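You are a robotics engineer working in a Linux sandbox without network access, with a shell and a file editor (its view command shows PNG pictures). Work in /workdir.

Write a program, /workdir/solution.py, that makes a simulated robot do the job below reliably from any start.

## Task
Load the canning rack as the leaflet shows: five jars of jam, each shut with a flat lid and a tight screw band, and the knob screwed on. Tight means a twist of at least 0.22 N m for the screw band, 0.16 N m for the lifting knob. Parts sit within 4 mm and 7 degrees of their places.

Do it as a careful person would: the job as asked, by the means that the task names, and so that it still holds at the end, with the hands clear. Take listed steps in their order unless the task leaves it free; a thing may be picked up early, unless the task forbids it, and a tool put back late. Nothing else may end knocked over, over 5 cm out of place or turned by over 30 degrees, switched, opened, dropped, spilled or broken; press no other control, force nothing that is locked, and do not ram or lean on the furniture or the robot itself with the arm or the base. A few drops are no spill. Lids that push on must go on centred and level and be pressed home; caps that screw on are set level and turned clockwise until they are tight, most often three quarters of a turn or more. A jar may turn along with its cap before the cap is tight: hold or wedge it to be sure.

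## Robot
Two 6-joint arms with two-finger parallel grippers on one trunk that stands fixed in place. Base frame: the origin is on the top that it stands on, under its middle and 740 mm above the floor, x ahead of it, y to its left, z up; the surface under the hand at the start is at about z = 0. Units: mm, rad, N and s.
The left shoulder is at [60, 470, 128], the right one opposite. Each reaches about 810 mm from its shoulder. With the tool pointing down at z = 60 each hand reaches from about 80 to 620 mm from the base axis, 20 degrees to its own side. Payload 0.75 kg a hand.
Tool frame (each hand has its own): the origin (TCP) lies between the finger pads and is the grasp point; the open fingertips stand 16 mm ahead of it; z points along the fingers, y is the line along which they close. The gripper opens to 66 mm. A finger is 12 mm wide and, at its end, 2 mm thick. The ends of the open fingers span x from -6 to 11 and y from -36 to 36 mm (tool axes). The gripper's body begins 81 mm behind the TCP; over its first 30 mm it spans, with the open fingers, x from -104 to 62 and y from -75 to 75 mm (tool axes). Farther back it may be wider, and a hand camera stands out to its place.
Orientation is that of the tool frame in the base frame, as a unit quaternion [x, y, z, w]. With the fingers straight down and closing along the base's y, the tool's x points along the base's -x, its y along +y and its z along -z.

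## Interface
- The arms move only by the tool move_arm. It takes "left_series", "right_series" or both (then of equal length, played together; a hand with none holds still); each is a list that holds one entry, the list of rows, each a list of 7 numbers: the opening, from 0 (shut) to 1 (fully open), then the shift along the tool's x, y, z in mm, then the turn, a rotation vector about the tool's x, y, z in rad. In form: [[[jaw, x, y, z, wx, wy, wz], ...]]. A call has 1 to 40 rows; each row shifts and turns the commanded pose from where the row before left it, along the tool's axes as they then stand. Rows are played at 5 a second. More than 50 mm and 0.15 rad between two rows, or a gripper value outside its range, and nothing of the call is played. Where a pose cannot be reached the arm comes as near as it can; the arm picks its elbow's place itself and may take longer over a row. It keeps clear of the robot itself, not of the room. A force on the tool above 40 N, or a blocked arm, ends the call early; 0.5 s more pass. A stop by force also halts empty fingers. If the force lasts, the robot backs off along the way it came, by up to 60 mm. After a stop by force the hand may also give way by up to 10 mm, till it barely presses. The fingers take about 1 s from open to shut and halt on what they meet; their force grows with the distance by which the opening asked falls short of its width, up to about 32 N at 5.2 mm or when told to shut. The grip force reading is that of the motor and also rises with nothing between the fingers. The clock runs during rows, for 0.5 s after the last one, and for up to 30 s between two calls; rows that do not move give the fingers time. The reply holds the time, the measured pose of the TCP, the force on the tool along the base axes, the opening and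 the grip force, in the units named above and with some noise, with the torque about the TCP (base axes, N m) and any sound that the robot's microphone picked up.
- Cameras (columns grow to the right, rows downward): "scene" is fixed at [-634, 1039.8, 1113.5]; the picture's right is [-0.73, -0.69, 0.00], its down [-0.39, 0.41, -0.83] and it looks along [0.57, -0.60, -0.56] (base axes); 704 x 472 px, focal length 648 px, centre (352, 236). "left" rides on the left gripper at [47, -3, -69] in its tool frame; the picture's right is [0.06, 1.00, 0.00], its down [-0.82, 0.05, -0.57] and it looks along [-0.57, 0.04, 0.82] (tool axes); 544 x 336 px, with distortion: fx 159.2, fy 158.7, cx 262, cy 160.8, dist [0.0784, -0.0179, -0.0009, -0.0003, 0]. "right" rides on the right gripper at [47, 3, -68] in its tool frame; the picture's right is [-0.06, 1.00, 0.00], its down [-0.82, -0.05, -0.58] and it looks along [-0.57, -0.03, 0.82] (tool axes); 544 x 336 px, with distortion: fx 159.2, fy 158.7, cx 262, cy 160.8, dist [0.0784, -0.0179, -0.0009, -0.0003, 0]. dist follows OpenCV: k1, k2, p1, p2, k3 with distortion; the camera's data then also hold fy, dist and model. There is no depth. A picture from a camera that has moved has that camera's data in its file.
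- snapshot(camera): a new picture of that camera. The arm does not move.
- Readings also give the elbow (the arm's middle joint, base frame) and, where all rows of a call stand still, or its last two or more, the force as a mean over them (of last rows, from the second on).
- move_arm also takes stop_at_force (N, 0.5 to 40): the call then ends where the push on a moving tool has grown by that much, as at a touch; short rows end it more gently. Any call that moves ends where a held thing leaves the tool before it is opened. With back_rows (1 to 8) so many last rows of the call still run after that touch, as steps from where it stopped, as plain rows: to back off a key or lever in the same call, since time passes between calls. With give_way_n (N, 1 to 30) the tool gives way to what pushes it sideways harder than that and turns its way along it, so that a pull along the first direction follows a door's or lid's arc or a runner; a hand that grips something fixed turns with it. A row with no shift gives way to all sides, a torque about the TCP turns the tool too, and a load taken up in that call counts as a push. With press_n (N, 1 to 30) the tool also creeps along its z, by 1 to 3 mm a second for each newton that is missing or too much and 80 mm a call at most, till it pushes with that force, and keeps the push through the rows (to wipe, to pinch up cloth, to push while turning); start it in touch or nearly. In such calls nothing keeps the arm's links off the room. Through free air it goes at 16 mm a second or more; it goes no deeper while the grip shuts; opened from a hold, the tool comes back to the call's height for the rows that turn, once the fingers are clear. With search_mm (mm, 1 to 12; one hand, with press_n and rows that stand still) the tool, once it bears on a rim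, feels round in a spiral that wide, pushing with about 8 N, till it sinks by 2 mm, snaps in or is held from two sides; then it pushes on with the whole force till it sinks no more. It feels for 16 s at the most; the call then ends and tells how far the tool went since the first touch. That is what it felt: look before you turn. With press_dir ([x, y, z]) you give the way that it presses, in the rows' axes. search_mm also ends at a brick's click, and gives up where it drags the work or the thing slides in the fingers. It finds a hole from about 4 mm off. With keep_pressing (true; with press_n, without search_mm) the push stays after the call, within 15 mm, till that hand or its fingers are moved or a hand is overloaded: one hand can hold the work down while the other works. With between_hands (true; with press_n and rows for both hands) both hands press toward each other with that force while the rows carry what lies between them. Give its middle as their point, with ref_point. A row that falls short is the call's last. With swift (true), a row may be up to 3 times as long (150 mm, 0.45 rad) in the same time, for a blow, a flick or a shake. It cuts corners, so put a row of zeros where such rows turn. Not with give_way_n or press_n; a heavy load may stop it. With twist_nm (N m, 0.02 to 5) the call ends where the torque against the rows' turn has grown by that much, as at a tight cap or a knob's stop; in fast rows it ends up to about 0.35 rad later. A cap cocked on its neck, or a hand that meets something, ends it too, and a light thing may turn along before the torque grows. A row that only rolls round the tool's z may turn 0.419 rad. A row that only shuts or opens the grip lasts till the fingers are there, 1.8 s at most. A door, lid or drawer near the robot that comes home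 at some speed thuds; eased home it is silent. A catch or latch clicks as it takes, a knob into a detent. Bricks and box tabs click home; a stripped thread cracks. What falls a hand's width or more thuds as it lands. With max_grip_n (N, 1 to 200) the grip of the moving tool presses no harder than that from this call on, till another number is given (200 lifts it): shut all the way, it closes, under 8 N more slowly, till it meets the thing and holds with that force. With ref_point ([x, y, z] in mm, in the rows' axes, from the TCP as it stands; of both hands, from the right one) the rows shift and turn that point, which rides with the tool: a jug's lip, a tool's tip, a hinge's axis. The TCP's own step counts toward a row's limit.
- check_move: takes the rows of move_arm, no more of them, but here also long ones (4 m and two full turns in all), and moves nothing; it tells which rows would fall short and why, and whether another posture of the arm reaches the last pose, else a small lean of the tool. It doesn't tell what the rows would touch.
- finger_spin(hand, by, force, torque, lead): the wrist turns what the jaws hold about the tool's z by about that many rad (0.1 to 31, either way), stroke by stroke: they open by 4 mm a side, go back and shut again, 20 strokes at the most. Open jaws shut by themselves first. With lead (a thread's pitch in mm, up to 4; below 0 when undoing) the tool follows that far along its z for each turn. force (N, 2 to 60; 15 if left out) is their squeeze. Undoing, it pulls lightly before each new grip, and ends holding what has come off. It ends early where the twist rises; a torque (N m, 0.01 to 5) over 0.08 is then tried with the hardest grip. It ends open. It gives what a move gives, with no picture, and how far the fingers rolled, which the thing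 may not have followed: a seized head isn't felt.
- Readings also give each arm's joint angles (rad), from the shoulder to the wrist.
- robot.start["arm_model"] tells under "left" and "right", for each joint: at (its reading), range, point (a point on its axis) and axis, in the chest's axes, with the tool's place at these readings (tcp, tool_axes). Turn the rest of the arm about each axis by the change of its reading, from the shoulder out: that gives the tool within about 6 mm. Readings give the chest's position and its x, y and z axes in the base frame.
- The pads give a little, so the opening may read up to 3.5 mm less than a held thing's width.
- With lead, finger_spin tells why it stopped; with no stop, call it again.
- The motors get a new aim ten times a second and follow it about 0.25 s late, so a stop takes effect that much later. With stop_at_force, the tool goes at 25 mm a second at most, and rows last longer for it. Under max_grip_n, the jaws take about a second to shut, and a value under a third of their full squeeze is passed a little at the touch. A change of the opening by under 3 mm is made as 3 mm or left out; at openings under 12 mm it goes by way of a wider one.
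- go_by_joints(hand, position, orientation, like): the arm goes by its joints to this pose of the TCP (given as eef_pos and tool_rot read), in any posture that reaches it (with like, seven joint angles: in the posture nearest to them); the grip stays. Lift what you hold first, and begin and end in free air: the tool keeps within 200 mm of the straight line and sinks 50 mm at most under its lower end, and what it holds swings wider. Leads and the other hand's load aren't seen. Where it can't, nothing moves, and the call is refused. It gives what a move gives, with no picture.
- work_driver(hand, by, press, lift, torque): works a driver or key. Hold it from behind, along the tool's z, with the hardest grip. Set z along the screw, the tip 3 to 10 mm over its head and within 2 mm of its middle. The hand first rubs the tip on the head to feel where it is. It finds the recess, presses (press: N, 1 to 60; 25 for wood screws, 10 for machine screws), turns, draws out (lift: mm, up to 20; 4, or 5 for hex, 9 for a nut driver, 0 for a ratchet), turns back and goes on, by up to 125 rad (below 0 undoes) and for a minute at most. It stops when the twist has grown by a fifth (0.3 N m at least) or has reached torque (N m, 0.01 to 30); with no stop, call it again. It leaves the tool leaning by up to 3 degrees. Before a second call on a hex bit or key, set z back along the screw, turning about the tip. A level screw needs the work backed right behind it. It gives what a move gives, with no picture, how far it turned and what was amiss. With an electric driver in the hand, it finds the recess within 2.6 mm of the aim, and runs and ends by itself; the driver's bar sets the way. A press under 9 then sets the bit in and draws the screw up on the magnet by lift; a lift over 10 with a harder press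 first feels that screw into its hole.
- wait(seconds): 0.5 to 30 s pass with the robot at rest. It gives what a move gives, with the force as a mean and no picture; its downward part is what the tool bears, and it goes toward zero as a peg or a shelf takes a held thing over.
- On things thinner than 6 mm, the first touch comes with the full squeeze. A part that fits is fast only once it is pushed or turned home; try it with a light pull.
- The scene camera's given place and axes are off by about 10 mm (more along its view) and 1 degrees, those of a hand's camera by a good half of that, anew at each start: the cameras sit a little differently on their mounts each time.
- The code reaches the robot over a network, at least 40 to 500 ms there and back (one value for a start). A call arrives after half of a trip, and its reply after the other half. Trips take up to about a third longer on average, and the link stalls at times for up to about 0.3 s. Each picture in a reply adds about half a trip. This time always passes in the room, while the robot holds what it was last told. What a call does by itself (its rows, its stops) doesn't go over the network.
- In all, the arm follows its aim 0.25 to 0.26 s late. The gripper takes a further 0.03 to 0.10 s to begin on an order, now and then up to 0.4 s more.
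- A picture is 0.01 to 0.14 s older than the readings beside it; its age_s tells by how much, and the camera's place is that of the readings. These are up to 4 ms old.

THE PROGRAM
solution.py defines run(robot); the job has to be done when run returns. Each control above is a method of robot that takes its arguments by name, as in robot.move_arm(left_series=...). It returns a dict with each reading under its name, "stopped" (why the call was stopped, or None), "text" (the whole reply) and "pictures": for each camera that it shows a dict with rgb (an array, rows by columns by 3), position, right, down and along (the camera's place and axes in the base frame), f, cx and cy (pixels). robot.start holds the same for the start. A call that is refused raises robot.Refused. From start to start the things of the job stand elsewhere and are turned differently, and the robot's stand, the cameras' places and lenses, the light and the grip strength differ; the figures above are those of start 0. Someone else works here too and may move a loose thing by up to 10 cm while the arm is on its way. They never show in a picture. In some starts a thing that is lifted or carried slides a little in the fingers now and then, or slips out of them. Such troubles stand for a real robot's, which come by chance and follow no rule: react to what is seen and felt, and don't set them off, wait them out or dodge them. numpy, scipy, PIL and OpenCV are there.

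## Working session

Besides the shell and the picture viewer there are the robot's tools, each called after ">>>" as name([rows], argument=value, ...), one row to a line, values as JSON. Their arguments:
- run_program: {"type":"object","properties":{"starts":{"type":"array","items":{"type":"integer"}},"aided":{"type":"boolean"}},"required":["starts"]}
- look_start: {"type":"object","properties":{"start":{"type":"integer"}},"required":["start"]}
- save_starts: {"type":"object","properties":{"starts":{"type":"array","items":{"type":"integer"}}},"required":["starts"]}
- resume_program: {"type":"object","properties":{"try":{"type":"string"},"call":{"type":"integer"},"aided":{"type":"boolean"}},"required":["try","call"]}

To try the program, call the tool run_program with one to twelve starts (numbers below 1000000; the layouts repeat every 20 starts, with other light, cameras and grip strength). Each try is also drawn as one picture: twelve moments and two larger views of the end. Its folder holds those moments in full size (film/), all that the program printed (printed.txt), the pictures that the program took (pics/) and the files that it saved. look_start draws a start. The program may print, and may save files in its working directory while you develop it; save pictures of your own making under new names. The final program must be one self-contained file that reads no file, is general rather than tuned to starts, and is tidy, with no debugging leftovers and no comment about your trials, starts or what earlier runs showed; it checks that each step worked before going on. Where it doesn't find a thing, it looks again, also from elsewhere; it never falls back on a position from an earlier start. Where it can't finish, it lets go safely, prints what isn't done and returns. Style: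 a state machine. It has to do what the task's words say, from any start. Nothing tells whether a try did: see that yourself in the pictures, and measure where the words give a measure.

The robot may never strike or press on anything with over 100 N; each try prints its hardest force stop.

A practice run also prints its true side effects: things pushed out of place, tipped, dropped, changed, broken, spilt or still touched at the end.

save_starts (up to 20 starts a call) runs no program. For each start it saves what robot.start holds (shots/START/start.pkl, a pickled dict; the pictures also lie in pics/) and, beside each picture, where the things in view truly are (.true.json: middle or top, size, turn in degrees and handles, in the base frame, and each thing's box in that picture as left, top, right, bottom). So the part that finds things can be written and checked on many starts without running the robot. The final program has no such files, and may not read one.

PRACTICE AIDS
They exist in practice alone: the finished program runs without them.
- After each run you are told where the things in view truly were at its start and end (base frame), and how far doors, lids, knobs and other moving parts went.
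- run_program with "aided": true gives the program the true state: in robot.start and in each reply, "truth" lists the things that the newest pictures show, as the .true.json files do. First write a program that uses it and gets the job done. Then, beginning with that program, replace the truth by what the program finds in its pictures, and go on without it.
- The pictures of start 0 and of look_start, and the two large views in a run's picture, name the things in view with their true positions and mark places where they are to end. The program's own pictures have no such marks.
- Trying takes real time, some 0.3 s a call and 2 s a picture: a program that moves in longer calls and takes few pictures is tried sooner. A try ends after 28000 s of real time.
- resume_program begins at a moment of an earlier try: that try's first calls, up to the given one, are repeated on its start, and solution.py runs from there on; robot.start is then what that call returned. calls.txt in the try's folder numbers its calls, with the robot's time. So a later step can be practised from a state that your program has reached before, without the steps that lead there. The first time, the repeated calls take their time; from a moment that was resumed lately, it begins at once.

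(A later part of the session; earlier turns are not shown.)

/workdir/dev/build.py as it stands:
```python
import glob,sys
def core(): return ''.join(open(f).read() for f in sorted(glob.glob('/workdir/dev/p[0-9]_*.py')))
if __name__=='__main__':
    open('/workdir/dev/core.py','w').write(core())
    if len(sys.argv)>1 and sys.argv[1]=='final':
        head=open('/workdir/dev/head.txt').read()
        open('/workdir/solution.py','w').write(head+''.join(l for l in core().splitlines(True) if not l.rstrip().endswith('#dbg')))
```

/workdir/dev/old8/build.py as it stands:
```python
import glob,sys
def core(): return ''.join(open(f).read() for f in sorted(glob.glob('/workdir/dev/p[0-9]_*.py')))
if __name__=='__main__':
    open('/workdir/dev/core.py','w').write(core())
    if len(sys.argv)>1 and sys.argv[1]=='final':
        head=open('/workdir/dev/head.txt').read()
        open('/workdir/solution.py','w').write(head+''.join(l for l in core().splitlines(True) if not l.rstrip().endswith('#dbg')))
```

View /workdir/runs/057_start288/film/11_974s.png

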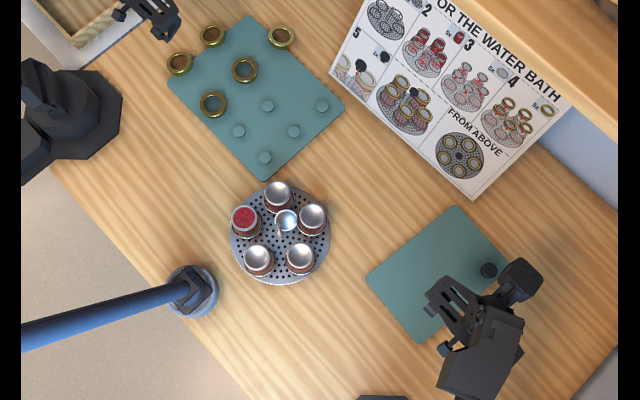

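```bash
cd /workdir && python3 dev/build.py final && (test -f /tmp/unused.py && python3 /tmp/unused.py); python3 dev/dry.py 0 40 | tail -3; rm -rf __pycache__; cp solution.py dev/final_058.py; wc -l solution.py; head -40 solution.py; grep -n "dbg\|open(\|np.load\|pickle" solution.py
```

```text
unused def run
max line 154
40 of 40 63 s
2163 solution.py
"""Loads the canning rack: five jars, a flat lid and a tight screw band on each, and the lifting knob.

The hand cameras first give their own places on the hands and the errors of the joint readings. The right
hand then carries the empty rack to where both arms reach it. Each thing is found, measured from close by,
taken, measured again in the fingers, set in and checked by a picture. One hand holds each jar while the
other twists its band tight. Job is the state machine; a step that did not work is undone and tried anew.
What was dropped is looked for: a fallen jar or knob is stood up, and a lid or band that lies upside down
goes from one hand to the other.
"""
from collections import Counter, namedtuple
from copy import copy
from functools import cached_property
from itertools import product

import cv2
import numpy as np
from scipy import ndimage
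from scipy.spatial import cKDTree
from scipy.spatial.transform import Rotation

# ---------------------------------------------------------------- geometry (mm, rad)

UP = np.array([0.0, 0.0, 1.0])


def unit(v):
    v = np.asarray(v, float)
    return v / (np.linalg.norm(v, axis=-1, keepdims=True) + 1e-12)


def rot(v):
    """The rotation matrix of a rotation vector."""
    return cv2.Rodrigues(np.asarray(v, float).reshape(3, 1))[0]


def rotvec(m):
    return Rotation.from_matrix(m).as_rotvec()


def frame(rotation=None, origin=(0.0, 0.0, 0.0)):
```

>>> run_program(starts=[296,297,298,299,300,301,302,303,304,305,306,307])

```text
start 296: the program ran to its end; ended at 1615 s after 805 calls; force stops 0; side effects: none; picture: runs/058_start296/film.png
truly, at the start (base frame, mm): canning rack middle [226.0, -37.0, 50.0], turned 0.0 degrees; canning jar middle [445.0, -346.0, 37.0], turned -34.0 degrees; flat lid middle [233.0, 164.0, 19.0], turned 83.0 degrees; canning jar middle [315.0, -211.0, 41.0], turned 96.0 degrees; flat lid middle [316.0, 153.0, 19.0], turned 83.0 degrees; canning jar middle [400.0, -203.0, 41.0], turned 96.0 degrees; flat lid middle [399.0, 143.0, 19.0], turned 83.0 degrees; canning jar middle [238.0, -305.0, 41.0], turned 96.0 degrees; flat lid middle [243.0, 245.0, 19.0], turned 83.0 degrees; canning jar middle [354.0, -311.0, 41.0], turned 0.0 degrees; flat lid middle [326.0, 235.0, 19.0], turned 83.0 degrees; screw band middle [264.0, 343.0, 16.0], turned -59.0 degrees; screw band middle [350.0, 348.0, 16.0], turned -6.0 degrees; screw band middle [425.0, 238.0, 16.0], turned 179.0 degrees; screw band middle [345.0, 440.0, 15.0], turned 132.0 degrees; screw band middle [444.0, 376.0, 16.0], turned 173.0 degrees
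truly, at the end (base frame, mm): canning rack middle [204.0, -48.0, 50.0], turned 27.0 degrees; canning jar middle [195.0, -118.0, 39.0], turned -85.0 degrees; flat lid middle [266.0, -78.0, 72.0], turned -64.0 degrees; canning jar middle [253.0, -1.0, 39.0], turned -13.0 degrees; flat lid middle [194.0, -118.0, 72.0], turned -98.0 degrees; canning jar middle [173.0, 14.0, 39.0], turned 46.0 degrees; flat lid middle [173.0, 14.0, 72.0], turned -72.0 degrees; canning jar middle [266.0, -79.0, 39.0], turned 24.0 degrees; flat lid middle [254.0, -1.0, 72.0], turned -64.0 degrees; canning jar middle [136.0, -59.0, 39.0], turned -120.0 degrees; flat lid middle [137.0, -59.0, 72.0], turned -92.0 degrees; screw band middle [195.0, -118.0, 69.0], turned 2.0 degrees; screw band middle [266.0, -79.0, 69.0], turned 67.0 degrees; screw band middle [253.0, -1.0, 69.0], turned -25.0 degrees; screw band middle [173.0, 14.0, 69.0], turned -155.0 degrees; screw band middle [136.0, -59.0, 69.0], turned -88.0 degrees
pick: the jar isn't where it was seen
Done: five jars are shut tight in the rack, and the knob is screwed on.

start 297: the program ran to its end; ended at 1034 s after 581 calls; force stops 0; side effects: none; picture: runs/058_start297/film.png
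truly, at the start (base frame, mm): canning rack middle [399.0, -15.0, 50.0], turned -91.0 degrees; canning jar middle [239.0, -174.0, 41.0], turned 29.0 degrees; flat lid middle [291.0, 157.0, 19.0], turned 90.0 degrees; canning jar middle [357.0, -208.0, 41.0], turned 86.0 degrees; flat lid middle [375.0, 157.0, 19.0], turned 90.0 degrees; canning jar middle [457.0, -219.0, 41.0], turned 90.0 degrees; flat lid middle [459.0, 157.0, 19.0], turned 90.0 degrees; canning jar middle [242.0, -343.0, 38.0], turned -175.0 degrees; flat lid middle [291.0, 239.0, 19.0], turned 90.0 degrees; canning jar middle [351.0, -294.0, 41.0], turned 86.0 degrees; flat lid middle [375.0, 239.0, 19.0], turned 90.0 degrees; screw band middle [291.0, 321.0, 16.0], turned 90.0 degrees; screw band middle [375.0, 321.0, 16.0], turned 90.0 degrees; screw band middle [468.0, 231.0, 16.0], turned -20.0 degrees; screw band middle [466.0, 437.0, 16.0], turned 26.0 degrees; screw band middle [267.0, 444.0, 13.0], turned 147.0 degrees
truly, at the end (base frame, mm): canning rack middle [299.0, -19.0, 50.0], turned -114.0 degrees; canning jar middle [346.0, 31.0, 39.0], turned 54.0 degrees; flat lid middle [347.0, 31.0, 72.0], turned 99.0 degrees; canning jar middle [265.0, 41.0, 39.0], turned 44.0 degrees; flat lid middle [230.0, -33.0, 72.0], turned -65.0 degrees; canning jar middle [361.0, -48.0, 39.0], turned 21.0 degrees; flat lid middle [265.0, 41.0, 72.0], turned 76.0 degrees; canning jar middle [291.0, -87.0, 39.0], turned 89.0 degrees; flat lid middle [290.0, -86.0, 72.0], turned -53.0 degrees; canning jar middle [230.0, -33.0, 39.0], turned -26.0 degrees; flat lid middle [362.0, -47.0, 72.0], turned -71.0 degrees; screw band middle [291.0, -87.0, 69.0], turned -156.0 degrees; screw band middle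 [361.0, -48.0, 69.0], turned -177.0 degrees; screw band middle [346.0, 31.0, 74.0], turned -24.0 degrees; screw band middle [230.0, -33.0, 69.0], turned 101.0 degrees; screw band middle [265.0, 41.0, 74.0], turned 89.0 degrees
place: the jar's place can't be reached
inspect: the jar doesn't show in its place
run_down: the right hand has no room to turn at [351.  29.]
run_down: the right hand has no room to turn at [351.  29.]
run_down: the right hand has no room to turn at [351.  29.]
run_down: the right hand has no room to turn at [351.  29.]
run_down: the right hand has no room to turn at [351.  29.]
run_down: the right hand has no room to turn at [351.  29.]
run_down: the right hand has no room to turn at [351.  29.]
run_down: the right hand has no room to turn at [351.  29.]
run_down: the right hand has no room to turn at [351.  29.]
run_down: the right hand has no room to turn at [351.  29.]
Not done: 5 of the 5 bands aren't tight.
Not done: the knob isn't screwed tight.

start 298: the program ran to its end; ended at 1478 s after 779 calls; force stops 0; side effects: none; picture: runs/058_start298/film.png
truly, at the start (base frame, mm): canning rack middle [325.0, -65.0, 50.0], turned -90.0 degrees; canning jar middle [211.0, -259.0, 41.0], turned -133.0 degrees; flat lid middle [253.0, 99.0, 19.0], turned 94.0 degrees; canning jar middle [299.0, -218.0, 41.0], turned 113.0 degrees; flat lid middle [337.0, 105.0, 19.0], turned 94.0 degrees; canning jar middle [439.0, -308.0, 41.0], turned -71.0 degrees; flat lid middle [421.0, 110.0, 19.0], turned 94.0 degrees; canning jar middle [230.0, -348.0, 41.0], turned 93.0 degrees; flat lid middle [248.0, 181.0, 19.0], turned 94.0 degrees; canning jar middle [335.0, -357.0, 41.0], turned -94.0 degrees; flat lid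 middle [332.0, 186.0, 19.0], turned 94.0 degrees; screw band middle [243.0, 263.0, 16.0], turned 94.0 degrees; screw band middle [331.0, 288.0, 16.0], turned 174.0 degrees; screw band middle [465.0, 251.0, 13.0], turned 171.0 degrees; screw band middle [238.0, 345.0, 16.0], turned 94.0 degrees; screw band middle [415.0, 367.0, 16.0], turned -95.0 degrees
truly, at the end (base frame, mm): canning rack middle [204.0, -53.0, 50.0], turned -118.0 degrees; canning jar middle [175.0, 8.0, 39.0], turned 170.0 degrees; flat lid middle [192.0, -120.0, 72.0], turned -33.0 degrees; canning jar middle [254.0, -3.0, 39.0], turned 3.0 degrees; flat lid middle [266.0, -85.0, 72.0], turned -60.0 degrees; canning jar middle [192.0, -120.0, 39.0], turned -147.0 degrees; flat lid middle [175.0, 8.0, 72.0], turned -76.0 degrees; canning jar middle [267.0, -85.0, 39.0], turned 32.0 degrees; flat lid middle [255.0, -3.0, 72.0], turned -47.0 degrees; canning jar middle [136.0, -62.0, 39.0], turned 164.0 degrees; flat lid middle [136.0, -62.0, 72.0], turned -80.0 degrees; screw band middle [192.0, -120.0, 69.0], turned -139.0 degrees; screw band middle [267.0, -85.0, 69.0], turned -138.0 degrees; screw band middle [254.0, -3.0, 69.0], turned -59.0 degrees; screw band middle [136.0, -62.0, 69.0], turned -173.0 degrees; screw band middle [175.0, 8.0, 69.0], turned 22.0 degrees
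pick: the knob isn't where it was seen
Done: five jars are shut tight in the rack, and the knob is screwed on.

start 299: the program ran to its end; ended at 1455 s after 866 calls; force stops 0; side effects: none; picture: runs/058_start299/film.png
truly, at the start (base frame, mm): canning rack middle [313.0, -57.0, 50.0], turned -90.0 degrees; canning jar middle [234.0, -230.0, 41.0], turned 33.0 degrees; flat lid middle [247.0, 109.0, 19.0], turned 94.0 degrees; canning jar middle [312.0, -258.0, 41.0], turned 81.0 degrees; flat lid middle [331.0, 114.0, 19.0], turned 94.0 degrees; canning jar middle [397.0, -271.0, 41.0], turned 81.0 degrees; flat lid middle [415.0, 119.0, 19.0], turned 94.0 degrees; canning jar middle [196.0, -362.0, 41.0], turned 104.0 degrees; flat lid middle [242.0, 190.0, 19.0], turned 94.0 degrees; canning jar middle [346.0, -386.0, 41.0], turned -14.0 degrees; flat lid middle [325.0, 196.0, 19.0], turned 94.0 degrees; screw band middle [236.0, 272.0, 16.0], turned 94.0 degrees; screw band middle [320.0, 278.0, 16.0], turned 94.0 degrees; screw band middle [450.0, 234.0, 15.0], turned 57.0 degrees; screw band middle [230.0, 380.0, 16.0], turned -177.0 degrees; screw band middle [315.0, 359.0, 16.0], turned 94.0 degrees
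truly, at the end (base frame, mm): canning rack middle [198.0, -54.0, 50.0], turned -115.0 degrees; canning jar middle [245.0, -5.0, 39.0], turned -43.0 degrees; flat lid middle [191.0, -123.0, 72.0], turned -12.0 degrees; canning jar middle [164.0, 5.0, 39.0], turned 58.0 degrees; flat lid middle [262.0, -83.0, 72.0], turned -56.0 degrees; canning jar middle [262.0, -84.0, 39.0], turned 4.0 degrees; flat lid middle [165.0, 5.0, 72.0], turned -72.0 degrees; canning jar middle [130.0, -68.0, 39.0], turned -20.0 degrees; flat lid middle [246.0, -5.0, 72.0], turned -44.0 degrees; canning jar middle [191.0, -123.0, 39.0], turned -74.0 degrees; flat lid middle [130.0, -68.0, 72.0], turned -99.0 degrees; screw band middle [164.0, 5.0, 69.0], turned -149.0 degrees; screw band middle [191.0, -123.0, 69.0], turned -171.0 degrees; screw band middle [245.0, -5.0, 69.0], turned -178.0 degrees; screw band middle [130.0, -68.0, 69.0], turned -96.0 degrees; screw band middle [262.0, -84.0, 69.0], turned -179.0 degrees
place: the band doesn't go over the lid
Done: five jars are shut tight in the rack, and the knob is screwed on.

start 300: the program ran to its end; ended at 1630 s after 806 calls; force stops 0; side effects: none; picture: runs/058_start300/film.png
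truly, at the start (base frame, mm): canning rack middle [404.0, -63.0, 50.0], turned -89.0 degrees; canning jar middle [288.0, -244.0, 41.0], turned 36.0 degrees; flat lid middle [291.0, 107.0, 19.0], turned 90.0 degrees; canning jar middle [383.0, -258.0, 41.0], turned 93.0 degrees; flat lid middle [375.0, 107.0, 19.0], turned 90.0 degrees; canning jar middle [492.0, -278.0, 41.0], turned -81.0 degrees; flat lid middle [459.0, 107.0, 19.0], turned 90.0 degrees; canning jar middle [302.0, -349.0, 41.0], turned 93.0 degrees; flat lid middle [291.0, 189.0, 19.0], turned 90.0 degrees; canning jar middle [388.0, -344.0, 41.0], turned 93.0 degrees; flat lid middle [375.0, 189.0, 19.0], turned 90.0 degrees; screw band middle [326.0, 266.0, 16.0], turned 90.0 degrees; screw band middle [510.0, 205.0, 13.0], turned 21.0 degrees; screw band middle [451.0, 306.0, 16.0], turned -166.0 degrees; screw band middle [461.0, 401.0, 13.0], turned -116.0 degrees; screw band middle [304.0, 370.0, 16.0], turned -16.0 degrees
truly, at the end (base frame, mm): canning rack middle [211.0, -40.0, 50.0], turned -115.0 degrees; canning jar middle [258.0, 11.0, 39.0], turned -76.0 degrees; flat lid middle [275.0, -69.0, 72.0], turned -64.0 degrees; canning jar middle [275.0, -69.0, 39.0], turned 12.0 degrees; flat lid middle [144.0, -53.0, 72.0], turned -51.0 degrees; canning jar middle [203.0, -107.0, 39.0], turned -156.0 degrees; flat lid middle [258.0, 11.0, 72.0], turned -55.0 degrees; canning jar middle [178.0, 21.0, 39.0], turned 59.0 degrees; flat lid middle [179.0, 20.0, 72.0], turned -67.0 degrees; canning jar middle [144.0, -53.0, 39.0], turned 11.0 degrees; flat lid middle [203.0, -107.0, 72.0], turned -53.0 degrees; screw band middle [275.0, -69.0, 69.0], turned 148.0 degrees; screw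 band middle [178.0, 21.0, 69.0], turned 106.0 degrees; screw band middle [144.0, -53.0, 69.0], turned -76.0 degrees; screw band middle [258.0, 11.0, 69.0], turned -6.0 degrees; screw band middle [203.0, -107.0, 69.0], turned 89.0 degrees
pick: the band isn't where it was seen
Done: five jars are shut tight in the rack, and the knob is screwed on.

start 301: the program ran to its end; ended at 1553 s after 794 calls; force stops 0; side effects: none; picture: runs/058_start301/film.png
truly, at the start (base frame, mm): canning rack middle [343.0, -54.0, 50.0], turned -94.0 degrees; canning jar middle [219.0, -229.0, 41.0], turned 155.0 degrees; flat lid middle [228.0, 123.0, 19.0], turned 87.0 degrees; canning jar middle [322.0, -238.0, 41.0], turned 88.0 degrees; flat lid middle [312.0, 118.0, 19.0], turned 87.0 degrees; canning jar middle [440.0, -255.0, 41.0], turned 109.0 degrees; flat lid middle [395.0, 113.0, 19.0], turned 87.0 degrees; canning jar middle [233.0, -320.0, 41.0], turned 88.0 degrees; flat lid middle [233.0, 205.0, 19.0], turned 87.0 degrees; canning jar middle [322.0, -345.0, 41.0], turned -18.0 degrees; flat lid middle [316.0, 200.0, 19.0], turned 87.0 degrees; screw band middle [237.0, 286.0, 16.0], turned 87.0 degrees; screw band middle [314.0, 291.0, 16.0], turned 86.0 degrees; screw band middle [414.0, 212.0, 16.0], turned -145.0 degrees; screw band middle [231.0, 390.0, 16.0], turned 62.0 degrees; screw band middle [418.0, 355.0, 16.0], turned 3.0 degrees
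truly, at the end (base frame, mm): canning rack middle [203.0, -54.0, 50.0], turned -118.0 degrees; canning jar middle [253.0, -4.0, 39.0], turned 34.0 degrees; flat lid middle [135.0, -64.0, 72.0], turned -66.0 degrees; canning jar middle [172.0, 10.0, 39.0], turned 46.0 degrees; flat lid middle [264.0, -85.0, 72.0], turned -58.0 degrees; canning jar middle [134.0, -63.0, 39.0], turned -22.0 degrees; flat lid middle [172.0, 10.0, 72.0], turned -74.0 degrees; canning jar middle [265.0, -85.0, 39.0], turned 34.0 degrees; flat lid middle [252.0, -4.0, 72.0], turned -59.0 degrees; canning jar middle [192.0, -121.0, 39.0], turned -86.0 degrees; flat lid middle [191.0, -121.0, 72.0], turned -105.0 degrees; screw band middle [192.0, -121.0, 69.0], turned 178.0 degrees; screw band middle [265.0, -85.0, 69.0], turned 143.0 degrees; screw band middle [253.0, -4.0, 69.0], turned -31.0 degrees; screw band middle [172.0, 10.0, 69.0], turned 154.0 degrees; screw band middle [134.0, -63.0, 69.0], turned 106.0 degrees
place: the right arm stopped on its way: stopped in row 13 (right hand): the held thing left the tool; the commanded pose is now the measured one
examine_knob: the knob isn't where it was seen
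Done: five jars are shut tight in the rack, and the knob is screwed on.

start 302: the program ran to its end; ended at 1434 s after 785 calls; force stops 0; side effects: none; picture: runs/058_start302/film.png
truly, at the start (base frame, mm): canning rack middle [361.0, -67.0, 50.0], turned -87.0 degrees; canning jar middle [254.0, -260.0, 41.0], turned 153.0 degrees; flat lid middle [301.0, 101.0, 19.0], turned 93.0 degrees; canning jar middle [367.0, -250.0, 41.0], turned 95.0 degrees; flat lid middle [385.0, 105.0, 19.0], turned 93.0 degrees; canning jar middle [484.0, -291.0, 41.0], turned 39.0 degrees; flat lid middle [469.0, 109.0, 19.0], turned 93.0 degrees; canning jar middle [290.0, -344.0, 41.0], turned 95.0 degrees; flat lid middle [297.0, 183.0, 19.0], turned 93.0 degrees; canning jar middle [400.0, -388.0, 39.0], turned 57.0 degrees; flat lid middle [381.0, 187.0, 19.0], turned 93.0 degrees; screw band middle [293.0, 265.0, 16.0], turned 93.0 degrees; screw band middle [377.0, 269.0, 16.0], turned 93.0 degrees; screw band middle [493.0, 255.0, 16.0], turned -99.0 degrees; screw band middle [290.0, 347.0, 16.0], turned 93.0 degrees; screw band middle [374.0, 351.0, 16.0], turned 93.0 degrees
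truly, at the end (base frame, mm): canning rack middle [194.0, -42.0, 50.0], turned -119.0 degrees; canning jar middle [246.0, 5.0, 39.0], turned 39.0 degrees; flat lid middle [127.0, -49.0, 72.0], turned -58.0 degrees; canning jar middle [166.0, 20.0, 39.0], turned 24.0 degrees; flat lid middle [246.0, 5.0, 72.0], turned -61.0 degrees; canning jar middle [126.0, -49.0, 39.0], turned -56.0 degrees; flat lid middle [166.0, 20.0, 72.0], turned -71.0 degrees; canning jar middle [256.0, -75.0, 39.0], turned 39.0 degrees; flat lid middle [182.0, -108.0, 72.0], turned -50.0 degrees; canning jar middle [182.0, -108.0, 39.0], turned -12.0 degrees; flat lid middle [255.0, -75.0, 72.0], turned -70.0 degrees; screw band middle [182.0, -108.0, 69.0], turned -152.0 degrees; screw band middle [256.0, -75.0, 69.0], turned -162.0 degrees; screw band middle [126.0, -49.0, 69.0], turned -16.0 degrees; screw band middle [166.0, 20.0, 69.0], turned -172.0 degrees; screw band middle [246.0, 5.0, 69.0], turned -161.0 degrees
pick: the left arm stopped on its way: stopped in row 3 (left hand): the held thing left the tool; the commanded pose is now the measured one
Done: five jars are shut tight in the rack, and the knob is screwed on.

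start 303: the program ran to its end; ended at 1482 s after 897 calls; force stops 0; side effects: none; picture: runs/058_start303/film.png
truly, at the start (base frame, mm): canning rack middle [371.0, -35.0, 50.0], turned -93.0 degrees; canning jar middle [286.0, -203.0, 41.0], turned 88.0 degrees; flat lid middle [297.0, 154.0, 19.0], turned 87.0 degrees; canning jar middle [372.0, -206.0, 41.0], turned 88.0 degrees; flat lid middle [381.0, 149.0, 19.0], turned 87.0 degrees; canning jar middle [458.0, -209.0, 41.0], turned 88.0 degrees; flat lid middle [465.0, 145.0, 19.0], turned 87.0 degrees; canning jar middle [260.0, -317.0, 41.0], turned 20.0 degrees; flat lid middle [301.0, 235.0, 19.0], turned 87.0 degrees; canning jar middle [381.0, -333.0, 41.0], turned 56.0 degrees; flat lid middle [385.0, 231.0, 19.0], turned 87.0 degrees; screw band middle [305.0, 317.0, 16.0], turned 87.0 degrees; screw band middle [389.0, 313.0, 16.0], turned 87.0 degrees; screw band middle [510.0, 274.0, 16.0], turned -118.0 degrees; screw band middle [310.0, 399.0, 16.0], turned 87.0 degrees; screw band middle [396.0, 439.0, 14.0], turned 66.0 degrees
truly, at the end (base frame, mm): canning rack middle [211.0, -49.0, 50.0], turned -118.0 degrees; canning jar middle [262.0, -2.0, 39.0], turned -4.0 degrees; flat lid middle [143.0, -59.0, 72.0], turned -72.0 degrees; canning jar middle [180.0, 11.0, 39.0], turned 70.0 degrees; flat lid middle [201.0, -118.0, 72.0], turned -75.0 degrees; canning jar middle [143.0, -58.0, 39.0], turned -41.0 degrees; flat lid middle [180.0, 11.0, 72.0], turned -63.0 degrees; canning jar middle [273.0, -82.0, 39.0], turned -41.0 degrees; flat lid middle [273.0, -82.0, 72.0], turned -64.0 degrees; canning jar middle [200.0, -118.0, 39.0], turned -23.0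 degrees; flat lid middle [262.0, -2.0, 72.0], turned -27.0 degrees; screw band middle [200.0, -118.0, 69.0], turned -159.0 degrees; screw band middle [273.0, -82.0, 69.0], turned 134.0 degrees; screw band middle [180.0, 11.0, 69.0], turned -10.0 degrees; screw band middle [143.0, -58.0, 69.0], turned 160.0 degrees; screw band middle [262.0, -2.0, 69.0], turned 166.0 degrees
place: the left hand meets something above [ 204. -103.   70.]
inspect: the lid doesn't show in its place
tighten: a band didn't come tight
Done: five jars are shut tight in the rack, and the knob is screwed on.

start 304: the program ran to its end; ended at 1305 s after 781 calls; force stops 0; side effects: none; picture: runs/058_start304/film.png
truly, at the start (base frame, mm): canning rack middle [338.0, -25.0, 50.0], turned -84.0 degrees; canning jar middle [186.0, -191.0, 39.0], turned 78.0 degrees; flat lid middle [240.0, 156.0, 19.0], turned 92.0 degrees; canning jar middle [323.0, -209.0, 41.0], turned 86.0 degrees; flat lid middle [324.0, 159.0, 19.0], turned 92.0 degrees; canning jar middle [409.0, -215.0, 41.0], turned 86.0 degrees; flat lid middle [408.0, 162.0, 19.0], turned 92.0 degrees; canning jar middle [258.0, -348.0, 38.0], turned 12.0 degrees; flat lid middle [237.0, 237.0, 19.0], turned 92.0 degrees; canning jar middle [355.0, -313.0, 41.0], turned 136.0 degrees; flat lid middle [321.0, 241.0, 19.0], turned 92.0 degrees; screw band middle [234.0, 319.0, 16.0], turned 92.0 degrees; screw band middle [318.0, 323.0, 16.0], turned 92.0 degrees; screw band middle [406.0, 282.0, 16.0], turned 123.0 degrees; screw band middle [225.0, 447.0, 14.0], turned -83.0 degrees; screw band middle [319.0, 451.0, 14.0], turned -28.0 degrees
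truly, at the end (base frame, mm): canning rack middle [198.0, -39.0, 50.0], turned -118.0 degrees; canning jar middle [248.0, 7.0, 39.0], turned -45.0 degrees; flat lid middle [248.0, 7.0, 72.0], turned -116.0 degrees; canning jar middle [167.0, 23.0, 39.0], turned 57.0 degrees; flat lid middle [186.0, -106.0, 72.0], turned -94.0 degrees; canning jar middle [258.0, -71.0, 39.0], turned 4.0 degrees; flat lid middle [167.0, 23.0, 72.0], turned -76.0 degrees; canning jar middle [186.0, -106.0, 39.0], turned -73.0 degrees; flat lid middle [257.0, -71.0, 72.0], turned -56.0 degrees; canning jar middle [130.0, -47.0, 39.0], turned 9.0 degrees; flat lid middle [129.0, -48.0, 72.0], turned -79.0 degrees; screw band middle [186.0, -106.0, 69.0], turned -115.0 degrees; screw band middle [258.0, -71.0, 69.0], turned 178.0 degrees; screw band middle [130.0, -47.0, 69.0], turned -140.0 degrees; screw band middle [248.0, 7.0, 69.0], turned -19.0 degrees; screw band middle [167.0, 23.0, 69.0], turned 42.0 degrees
pick: the right arm stopped on its way: stopped in row 5 (right hand): the held thing left the tool; the commanded pose is now the measured one
Done: five jars are shut tight in the rack, and the knob is screwed on.

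start 305: the program ran to its end; ended at 1288 s after 758 calls; force stops 0; side effects: none; picture: runs/058_start305/film.png
truly, at the start (base frame, mm): canning rack middle [366.0, -64.0, 50.0], turned -92.0 degrees; canning jar middle [255.0, -227.0, 41.0], turned 39.0 degrees; flat lid middle [291.0, 107.0, 19.0], turned 90.0 degrees; canning jar middle [365.0, -247.0, 41.0], turned 93.0 degrees; flat lid middle [375.0, 107.0, 19.0], turned 90.0 degrees; canning jar middle [477.0, -254.0, 41.0], turned 134.0 degrees; flat lid middle [459.0, 107.0, 19.0], turned 90.0 degrees; canning jar middle [228.0, -376.0, 37.0], turned -144.0 degrees; flat lid middle [291.0, 189.0, 19.0], turned 90.0 degrees; canning jar middle [357.0, -361.0, 41.0], turned -107.0 degrees; flat lid middle [375.0, 189.0, 19.0], turned 90.0 degrees; screw band middle [275.0, 284.0, 16.0], turned -150.0 degrees; screw band middle [375.0, 271.0, 16.0], turned 90.0 degrees; screw band middle [473.0, 205.0, 16.0], turned 57.0 degrees; screw band middle [513.0, 314.0, 13.0], turned 52.0 degrees; screw band middle [380.0, 384.0, 16.0], turned -97.0 degrees
truly, at the end (base frame, mm): canning rack middle [208.0, -42.0, 50.0], turned -113.0 degrees; canning jar middle [255.0, 10.0, 39.0], turned -52.0 degrees; flat lid middle [142.0, -56.0, 72.0], turned -51.0 degrees; canning jar middle [174.0, 17.0, 39.0], turned 44.0 degrees; flat lid middle [255.0, 11.0, 72.0], turned -58.0 degrees; canning jar middle [273.0, -68.0, 39.0], turned 51.0 degrees; flat lid middle [173.0, 17.0, 72.0], turned -68.0 degrees; canning jar middle [203.0, -109.0, 39.0], turned 22.0 degrees; flat lid middle [203.0, -110.0, 72.0], turned -40.0 degrees; canning jar middle [142.0, -56.0, 39.0], turned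 172.0 degrees; flat lid middle [273.0, -69.0, 72.0], turned -65.0 degrees; screw band middle [203.0, -109.0, 69.0], turned -27.0 degrees; screw band middle [273.0, -68.0, 69.0], turned -168.0 degrees; screw band middle [142.0, -56.0, 69.0], turned 147.0 degrees; screw band middle [174.0, 17.0, 69.0], turned 124.0 degrees; screw band middle [255.0, 10.0, 69.0], turned -10.0 degrees
Done: five jars are shut tight in the rack, and the knob is screwed on.

start 306: the program ran to its end; ended at 1488 s after 840 calls; force stops 0; side effects: none; picture: runs/058_start306/film.png
truly, at the start (base frame, mm): canning rack middle [375.0, -65.0, 50.0], turned -90.0 degrees; canning jar middle [292.0, -241.0, 41.0], turned 78.0 degrees; flat lid middle [286.0, 103.0, 19.0], turned 91.0 degrees; canning jar middle [376.0, -259.0, 41.0], turned 78.0 degrees; flat lid middle [370.0, 104.0, 19.0], turned 91.0 degrees; canning jar middle [460.0, -276.0, 41.0], turned 78.0 degrees; flat lid middle [454.0, 105.0, 19.0], turned 91.0 degrees; canning jar middle [274.0, -325.0, 41.0], turned 78.0 degrees; flat lid middle [286.0, 185.0, 19.0], turned 91.0 degrees; canning jar middle [359.0, -343.0, 41.0], turned 78.0 degrees; flat lid middle [370.0, 186.0, 19.0], turned 91.0 degrees; screw band middle [285.0, 267.0, 16.0], turned 91.0 degrees; screw band middle [459.0, 180.0, 16.0], turned 157.0 degrees; screw band middle [443.0, 263.0, 16.0], turned 11.0 degrees; screw band middle [312.0, 339.0, 16.0], turned 4.0 degrees; screw band middle [396.0, 364.0, 16.0], turned -24.0 degrees
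truly, at the end (base frame, mm): canning rack middle [205.0, -56.0, 50.0], turned -118.0 degrees; canning jar middle [255.0, -7.0, 39.0], turned -27.0 degrees; flat lid middle [195.0, -124.0, 72.0], turned -71.0 degrees; canning jar middle [174.0, 7.0, 39.0], turned -91.0 degrees; flat lid middle [268.0, -88.0, 72.0], turned -65.0 degrees; canning jar middle [195.0, -125.0, 39.0], turned -1.0 degrees; flat lid middle [175.0, 7.0, 72.0], turned -4.0 degrees; canning jar middle [268.0, -88.0, 39.0], turned 15.0 degrees; flat lid middle [255.0, -7.0, 72.0], turned -35.0 degrees; canning jar middle [138.0, -67.0, 39.0], turned -48.0 degrees; flat lid middle [138.0, -67.0, 72.0], turned -75.0 degrees; screw band middle [195.0, -125.0, 69.0], turned -112.0 degrees; screw band middle [138.0, -67.0, 69.0], turned -117.0 degrees; screw band middle [268.0, -88.0, 69.0], turned 98.0 degrees; screw band middle [255.0, -7.0, 69.0], turned 98.0 degrees; screw band middle [174.0, 7.0, 69.0], turned 72.0 degrees
pick: the left fingers shut to 1 mm on a thing of 50 mm
tighten: it found no way there; nothing moved
stand_up: the right arm stopped on its way: stopped in row 5 (right hand): the held thing left the tool; the commanded pose is now the measured one
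Done: five jars are shut tight in the rack, and the knob is screwed on.

start 307: the program ran to its end; ended at 1471 s after 811 calls; force stops 0; side effects: none; picture: runs/058_start307/film.png
truly, at the start (base frame, mm): canning rack middle [325.0, -65.0, 50.0], turned -90.0 degrees; canning jar middle [233.0, -224.0, 41.0], turned 124.0 degrees; flat lid middle [238.0, 107.0, 19.0], turned 88.0 degrees; canning jar middle [336.0, -242.0, 41.0], turned 92.0 degrees; flat lid middle [322.0, 104.0, 19.0], turned 88.0 degrees; canning jar middle [446.0, -219.0, 41.0], turned 176.0 degrees; flat lid middle [406.0, 100.0, 19.0], turned 88.0 degrees; canning jar middle [200.0, -365.0, 38.0], turned -142.0 degrees; flat lid middle [242.0, 189.0, 19.0], turned 88.0 degrees; canning jar middle [384.0, -366.0, 41.0], turned 69.0 degrees; flat lid middle [326.0, 186.0, 19.0], turned 88.0 degrees; screw band middle [245.0, 271.0, 16.0], turned 88.0 degrees; screw band middle [329.0, 268.0, 16.0], turned 88.0 degrees; screw band middle [413.0, 279.0, 16.0], turned -151.0 degrees; screw band middle [218.0, 395.0, 12.0], turned -47.0 degrees; screw band middle [337.0, 390.0, 15.0], turned 128.0 degrees
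truly, at the end (base frame, mm): canning rack middle [209.0, -51.0, 50.0], turned -128.0 degrees; canning jar middle [267.0, -13.0, 39.0], turned -8.0 degrees; flat lid middle [188.0, -117.0, 72.0], turned -49.0 degrees; canning jar middle [191.0, 14.0, 39.0], turned 43.0 degrees; flat lid middle [265.0, -95.0, 72.0], turned -72.0 degrees; canning jar middle [265.0, -95.0, 39.0], turned 82.0 degrees; flat lid middle [142.0, -49.0, 72.0], turned -89.0 degrees; canning jar middle [141.0, -48.0, 39.0], turned -108.0 degrees; flat lid middle [191.0, 14.0, 72.0], turned -64.0 degrees; canning jar middle [187.0, -117.0, 39.0], turned -13.0 degrees; flat lid middle [267.0, -13.0, 72.0], turned -78.0 degrees; screw band middle [187.0, -117.0, 69.0], turned -156.0 degrees; screw band middle [265.0, -95.0, 69.0], turned 178.0 degrees; screw band middle [141.0, -48.0, 69.0], turned -65.0 degrees; screw band middle [191.0, 14.0, 69.0], turned 3.0 degrees; screw band middle [267.0, -13.0, 69.0], turned -162.0 degrees
Done: five jars are shut tight in the rack, and the knob is screwed on.
```

View /workdir/runs/058_start297/film.png

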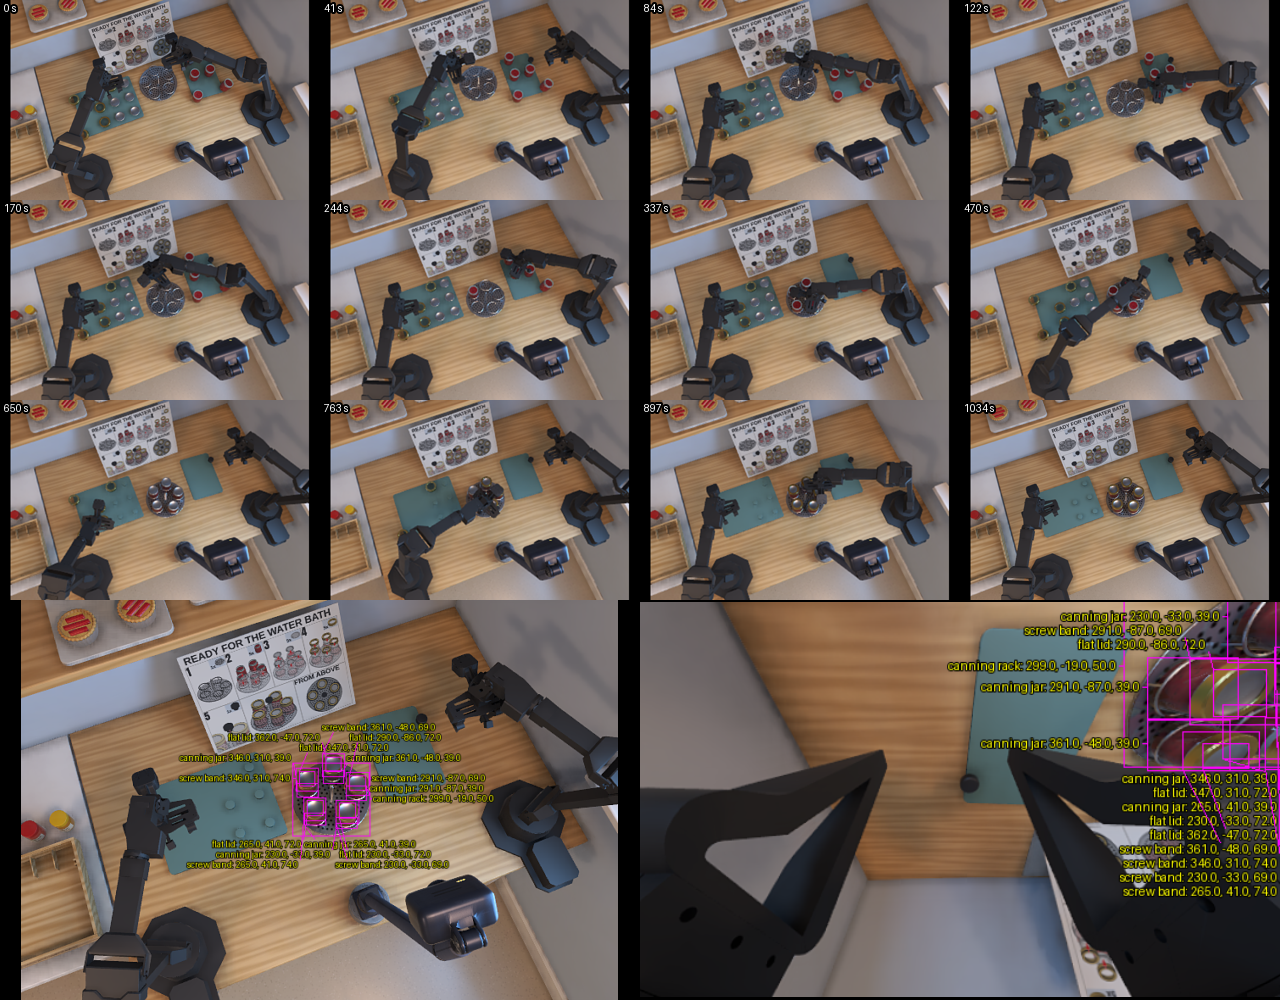

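```bash
cd /workdir; ls runs/058_start297 runs/058_start297/pics | head -80; sed -n 1,110p runs/058_start297/calls.txt | cut -c1-150
```

```text
runs/058_start297:
calls.txt
film
film.png
pics
printed.txt
solution.py

runs/058_start297/pics:
000_left.json
000_left.png
000_right.json
000_right.png
000_scene.json
000_scene.png
001_right.json
001_right.png
003_right.json
003_right.png
005_right.json
005_right.png
008_left.json
008_left.png
010_left.json
010_left.png
012_left.json
012_left.png
018_right.json
018_right.png
022_left.json
022_left.png
025_left.json
025_left.png
028_left.json
028_left.png
030_left.json
030_left.png
033_left.json
033_left.png
037_right.json
037_right.png
040_right.json
040_right.png
042_right.json
042_right.png
045_right.json
045_right.png
047_right.json
047_right.png
050_right.json
050_right.png
052_right.json
052_right.png
055_right.json
055_right.png
073_right.json
073_right.png
076_right.json
076_right.png
078_right.json
078_right.png
090_right.json
090_right.png
092_right.json
092_right.png
096_right.json
096_right.png
112_right.json
112_right.png
116_right.json
116_right.png
121_right.json
121_right.png
126_right.json
126_right.png
128_right.json
128_right.png
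130_right.json
130_right.png
133_right.json
1 0.2 s snapshot
2 2.2 s move_arm
3 2.5 s snapshot
4 4.6 s move_arm
5 4.9 s snapshot
6 7.9 s move_arm
7 8.2 s snapshot
8 10.1 s move_arm
9 10.4 s snapshot
10 12.3 s move_arm
11 12.6 s snapshot
12 15.2 s move_arm
13 17.2 s move_arm
14 21.7 s move_arm
15 22.0 s snapshot
16 27.1 s move_arm
17 31.5 s move_arm
18 31.8 s snapshot
19 35.4 s move_arm
20 35.7 s snapshot
21 40.9 s move_arm
22 41.3 s snapshot
23 45.1 s move_arm
24 45.4 s snapshot
25 48.2 s move_arm
26 48.5 s snapshot
27 52.0 s move_arm
28 56.4 s move_arm
29 56.7 s snapshot
30 62.1 s move_arm
31 62.4 s snapshot
32 66.0 s move_arm
33 66.3 s snapshot
34 69.2 s move_arm
35 69.5 s snapshot
36 73.8 s move_arm
37 74.0 s snapshot
38 76.3 s move_arm
39 76.6 s snapshot
40 79.8 s move_arm
41 80.1 s snapshot
42 84.0 s move_arm
43 84.3 s snapshot
44 87.6 s move_arm
45 89.0 s move_arm
46 90.5 s move_arm
47 91.8 s move_arm
48 93.8 s move_arm
49 95.4 s move_arm
50 96.8 s move_arm
51 100.8 s move_arm
52 102.2 s move_arm
53 104.2 s move_arm
54 106.7 s move_arm
55 108.7 s move_arm
56 110.3 s move_arm
57 110.5 s snapshot
58 114.5 s move_arm
59 114.8 s snapshot
60 116.9 s move_arm
61 117.2 s snapshot
62 118.5 s move_arm
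63 120.3 s move_arm
64 121.8 s move_arm
65 123.3 s move_arm
66 124.7 s move_arm
67 126.1 s move_arm
68 127.5 s move_arm
69 129.1 s move_arm
70 130.9 s move_arm
71 131.1 s snapshot
72 135.8 s move_arm
73 136.2 s snapshot
74 137.9 s move_arm
75 138.9 s move_arm
76 139.2 s snapshot
77 143.9 s move_arm
78 145.5 s move_arm
79 147.1 s move_arm
80 148.5 s move_arm
81 149.9 s move_arm
82 151.3 s move_arm
83 152.9 s move_arm
84 154.3 s move_arm
85 156.3 s move_arm
86 158.5 s move_arm
87 161.5 s move_arm
88 162.9 s move_arm
89 163.3 s snapshot
90 164.8 s move_arm
91 167.6 s move_arm
92 169.0 s move_arm
93 169.3 s snapshot
94 170.5 s move_arm
95 174.9 s move_arm
96 176.4 s move_arm
97 176.6 s snapshot
98 177.8 s move_arm
99 178.8 s move_arm
100 183.2 s move_arm
101 183.5 s snapshot
102 188.8 s move_arm
103 189.1 s snapshot
104 192.2 s move_arm
105 192.6 s snapshot
106 194.9 s move_arm
107 195.2 s snapshot
108 196.4 s move_arm
109 198.2 s move_arm
110 199.6 s move_arm
```

```bash
cd /workdir && grep -H "RACK MOVED" runs/0[3-5]*/printed.txt | cut -c1-160 | head -40
```

```text
runs/034_start210/printed.txt:    RACK MOVED [-2.39 -7.5   0.    0.    0.   -0.01]
runs/057_start284/printed.txt:    RACK MOVED [-86.61  11.31   0.     0.     0.    -0.  ]
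runs/057_start284/printed.txt:    RACK MOVED [-29.85 -14.13  -0.     0.     0.    -0.33]
runs/057_start295/printed.txt:    RACK MOVED [-40.27  14.36   0.     0.     0.    -0.  ]
```

```bash
cd /workdir && mkdir -p dev/old16 && cp dev/p[1-6]*.py dev/old16/ && cat dev/full.py && cat dev/drop.py && cat dev/ed.py && cat dev/harness.py | head -120
```

```text
import sys; sys.path.insert(0,'/workdir/dev')
from exp import *
def run(robot):
    robot=Recorder(robot); job=Job(robot); loop(job,job.fit_cameras,robot); print(' '*2600+'.')
"""dev only: run in which things are let go mid-carry or laid upside down, to practise the recovery"""
import sys,os; sys.path.insert(0,'/workdir/dev')
from exp import *
WHICH=(LID,BAND); STOP=('run_down',); FORCE={LID:1,BAND:2}
def run(robot):
    robot=Recorder(robot); job=Job(robot)
    rng=np.random.default_rng(int(os.getcwd().split('start')[-1])); done=set(); follow=Arm.follow; real=Job.place
    def place(self):
        key=(self.kind.name,id(self.slot))
        if FORCE.get(self.kind) and key not in done and self.hand is self.left:
            FORCE[self.kind]-=1; done.add(key); m,t=Hand.measure,Hand.take
            Hand.measure=lambda s,k,g:m(s,UPTURNED[k],g); Hand.take=lambda s,k,p,f:t(s,UPTURNED[k],p,f)
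            try: self.turn_over()
            finally: Hand.measure,Hand.take=m,t
            self.taken[JAR]=[p for p in self.taken[JAR] if apart(p,self.thing)>5]
            raise Trouble('laid upside down')
        return real(self)
    Job.place=place
    def leaky(self,track,free=True,settle=2):
        key=(job.kind and job.kind.name,id(job.slot))
        if robot.tag=='place' and self.kind in WHICH and key not in done and len(track)>=6 and apart(self.pose,job.rack)>110:
            done.add(key); k=int(rng.integers(2,int(.85*len(track))+1)); play=Arm.play
            def p(s,rows,**o):
                Arm.play=play
                rows=[list(r) for r in rows[:-2]]; rows[-1][0]=1.0; rows+=[[1.0,0,0,0,0,0,0]]*2
                play(s,rows); play(s,[[1.0,0,0,0,0,0,0]]*2); return False
            name=self.kind.name; Arm.play=p
            try: follow(self,track[:k],free,settle)
            except Trouble: pass
            at=self.pose[:3,3]; self.rise(170); self.look(); near=[t for t in robot.truth or [] if name in t['name'] and 'board' not in t['name']]
            print('DROP',name,k,len(track),at,[(t['centre'],t['tilt']) for t in near])
            raise Trouble('dropped')
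        return follow(self,track,free,settle)
    Arm.follow=leaky
    loop(job,job.fit_cameras,robot,stop=lambda j,s:s.__name__ in STOP or robot.n>1500); print(' '*2600+'.')
def sub(p,*pairs):
    p='/workdir/dev/'+p; s=open(p).read()
    for a,b in pairs:
        assert s.count(a)==1,(p,a,s.count(a))
        s=s.replace(a,b)
    open(p,'w').write(s)
"""dev only: runs a Job with checkpoints; resumes from a checkpoint"""
import sys,pickle,traceback,time,os,json; sys.path.insert(0,'/workdir/dev')
import core
from core import *
from rec import Recorder
np.set_printoptions(precision=2,suppress=True,linewidth=200)
KINDS={k.name:k for k in (JAR,LID,BAND,KNOB,SEAL,CUP)}
class P(pickle.Pickler):
    def persistent_id(s,o):
        if isinstance(o,Recorder): return 'robot'
        if isinstance(o,Kind): return o.name
def save(job,state,robot):
    os.makedirs('ck',exist_ok=True); P(open('ck/%03d.pkl'%robot.n,'wb')).dump((job,state.__name__ if state else None))
def load(path,robot):
    class U(pickle.Unpickler):
        def persistent_load(s,i): return robot if i=='robot' else KINDS[i]
    job,name=U(open(path,'rb')).load()
    if robot is not None: robot.n=int(os.path.basename(path)[:-4])
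    return job,name
def loop(job,state,robot,stop=None):
    try:
        while state:
            save(job,state,robot); print('[%d] %s'%(robot.n,state.__name__),job.kind.name if job.kind else '',job.slots.index(job.slot) if job.slot in job.slots else '','t=%.0f'%max(h.reply['time'] for h in job.hands.values()),flush=True)
            if stop and stop(job,state): break
            robot.tag=state.__name__
            state=job.step(state)
        save(job,state,robot); print('[%d] end'%robot.n,[s.stage for s in job.slots],job.post.stage)
    except Exception: traceback.print_exc(file=sys.stdout)
    finally: robot.save()
```

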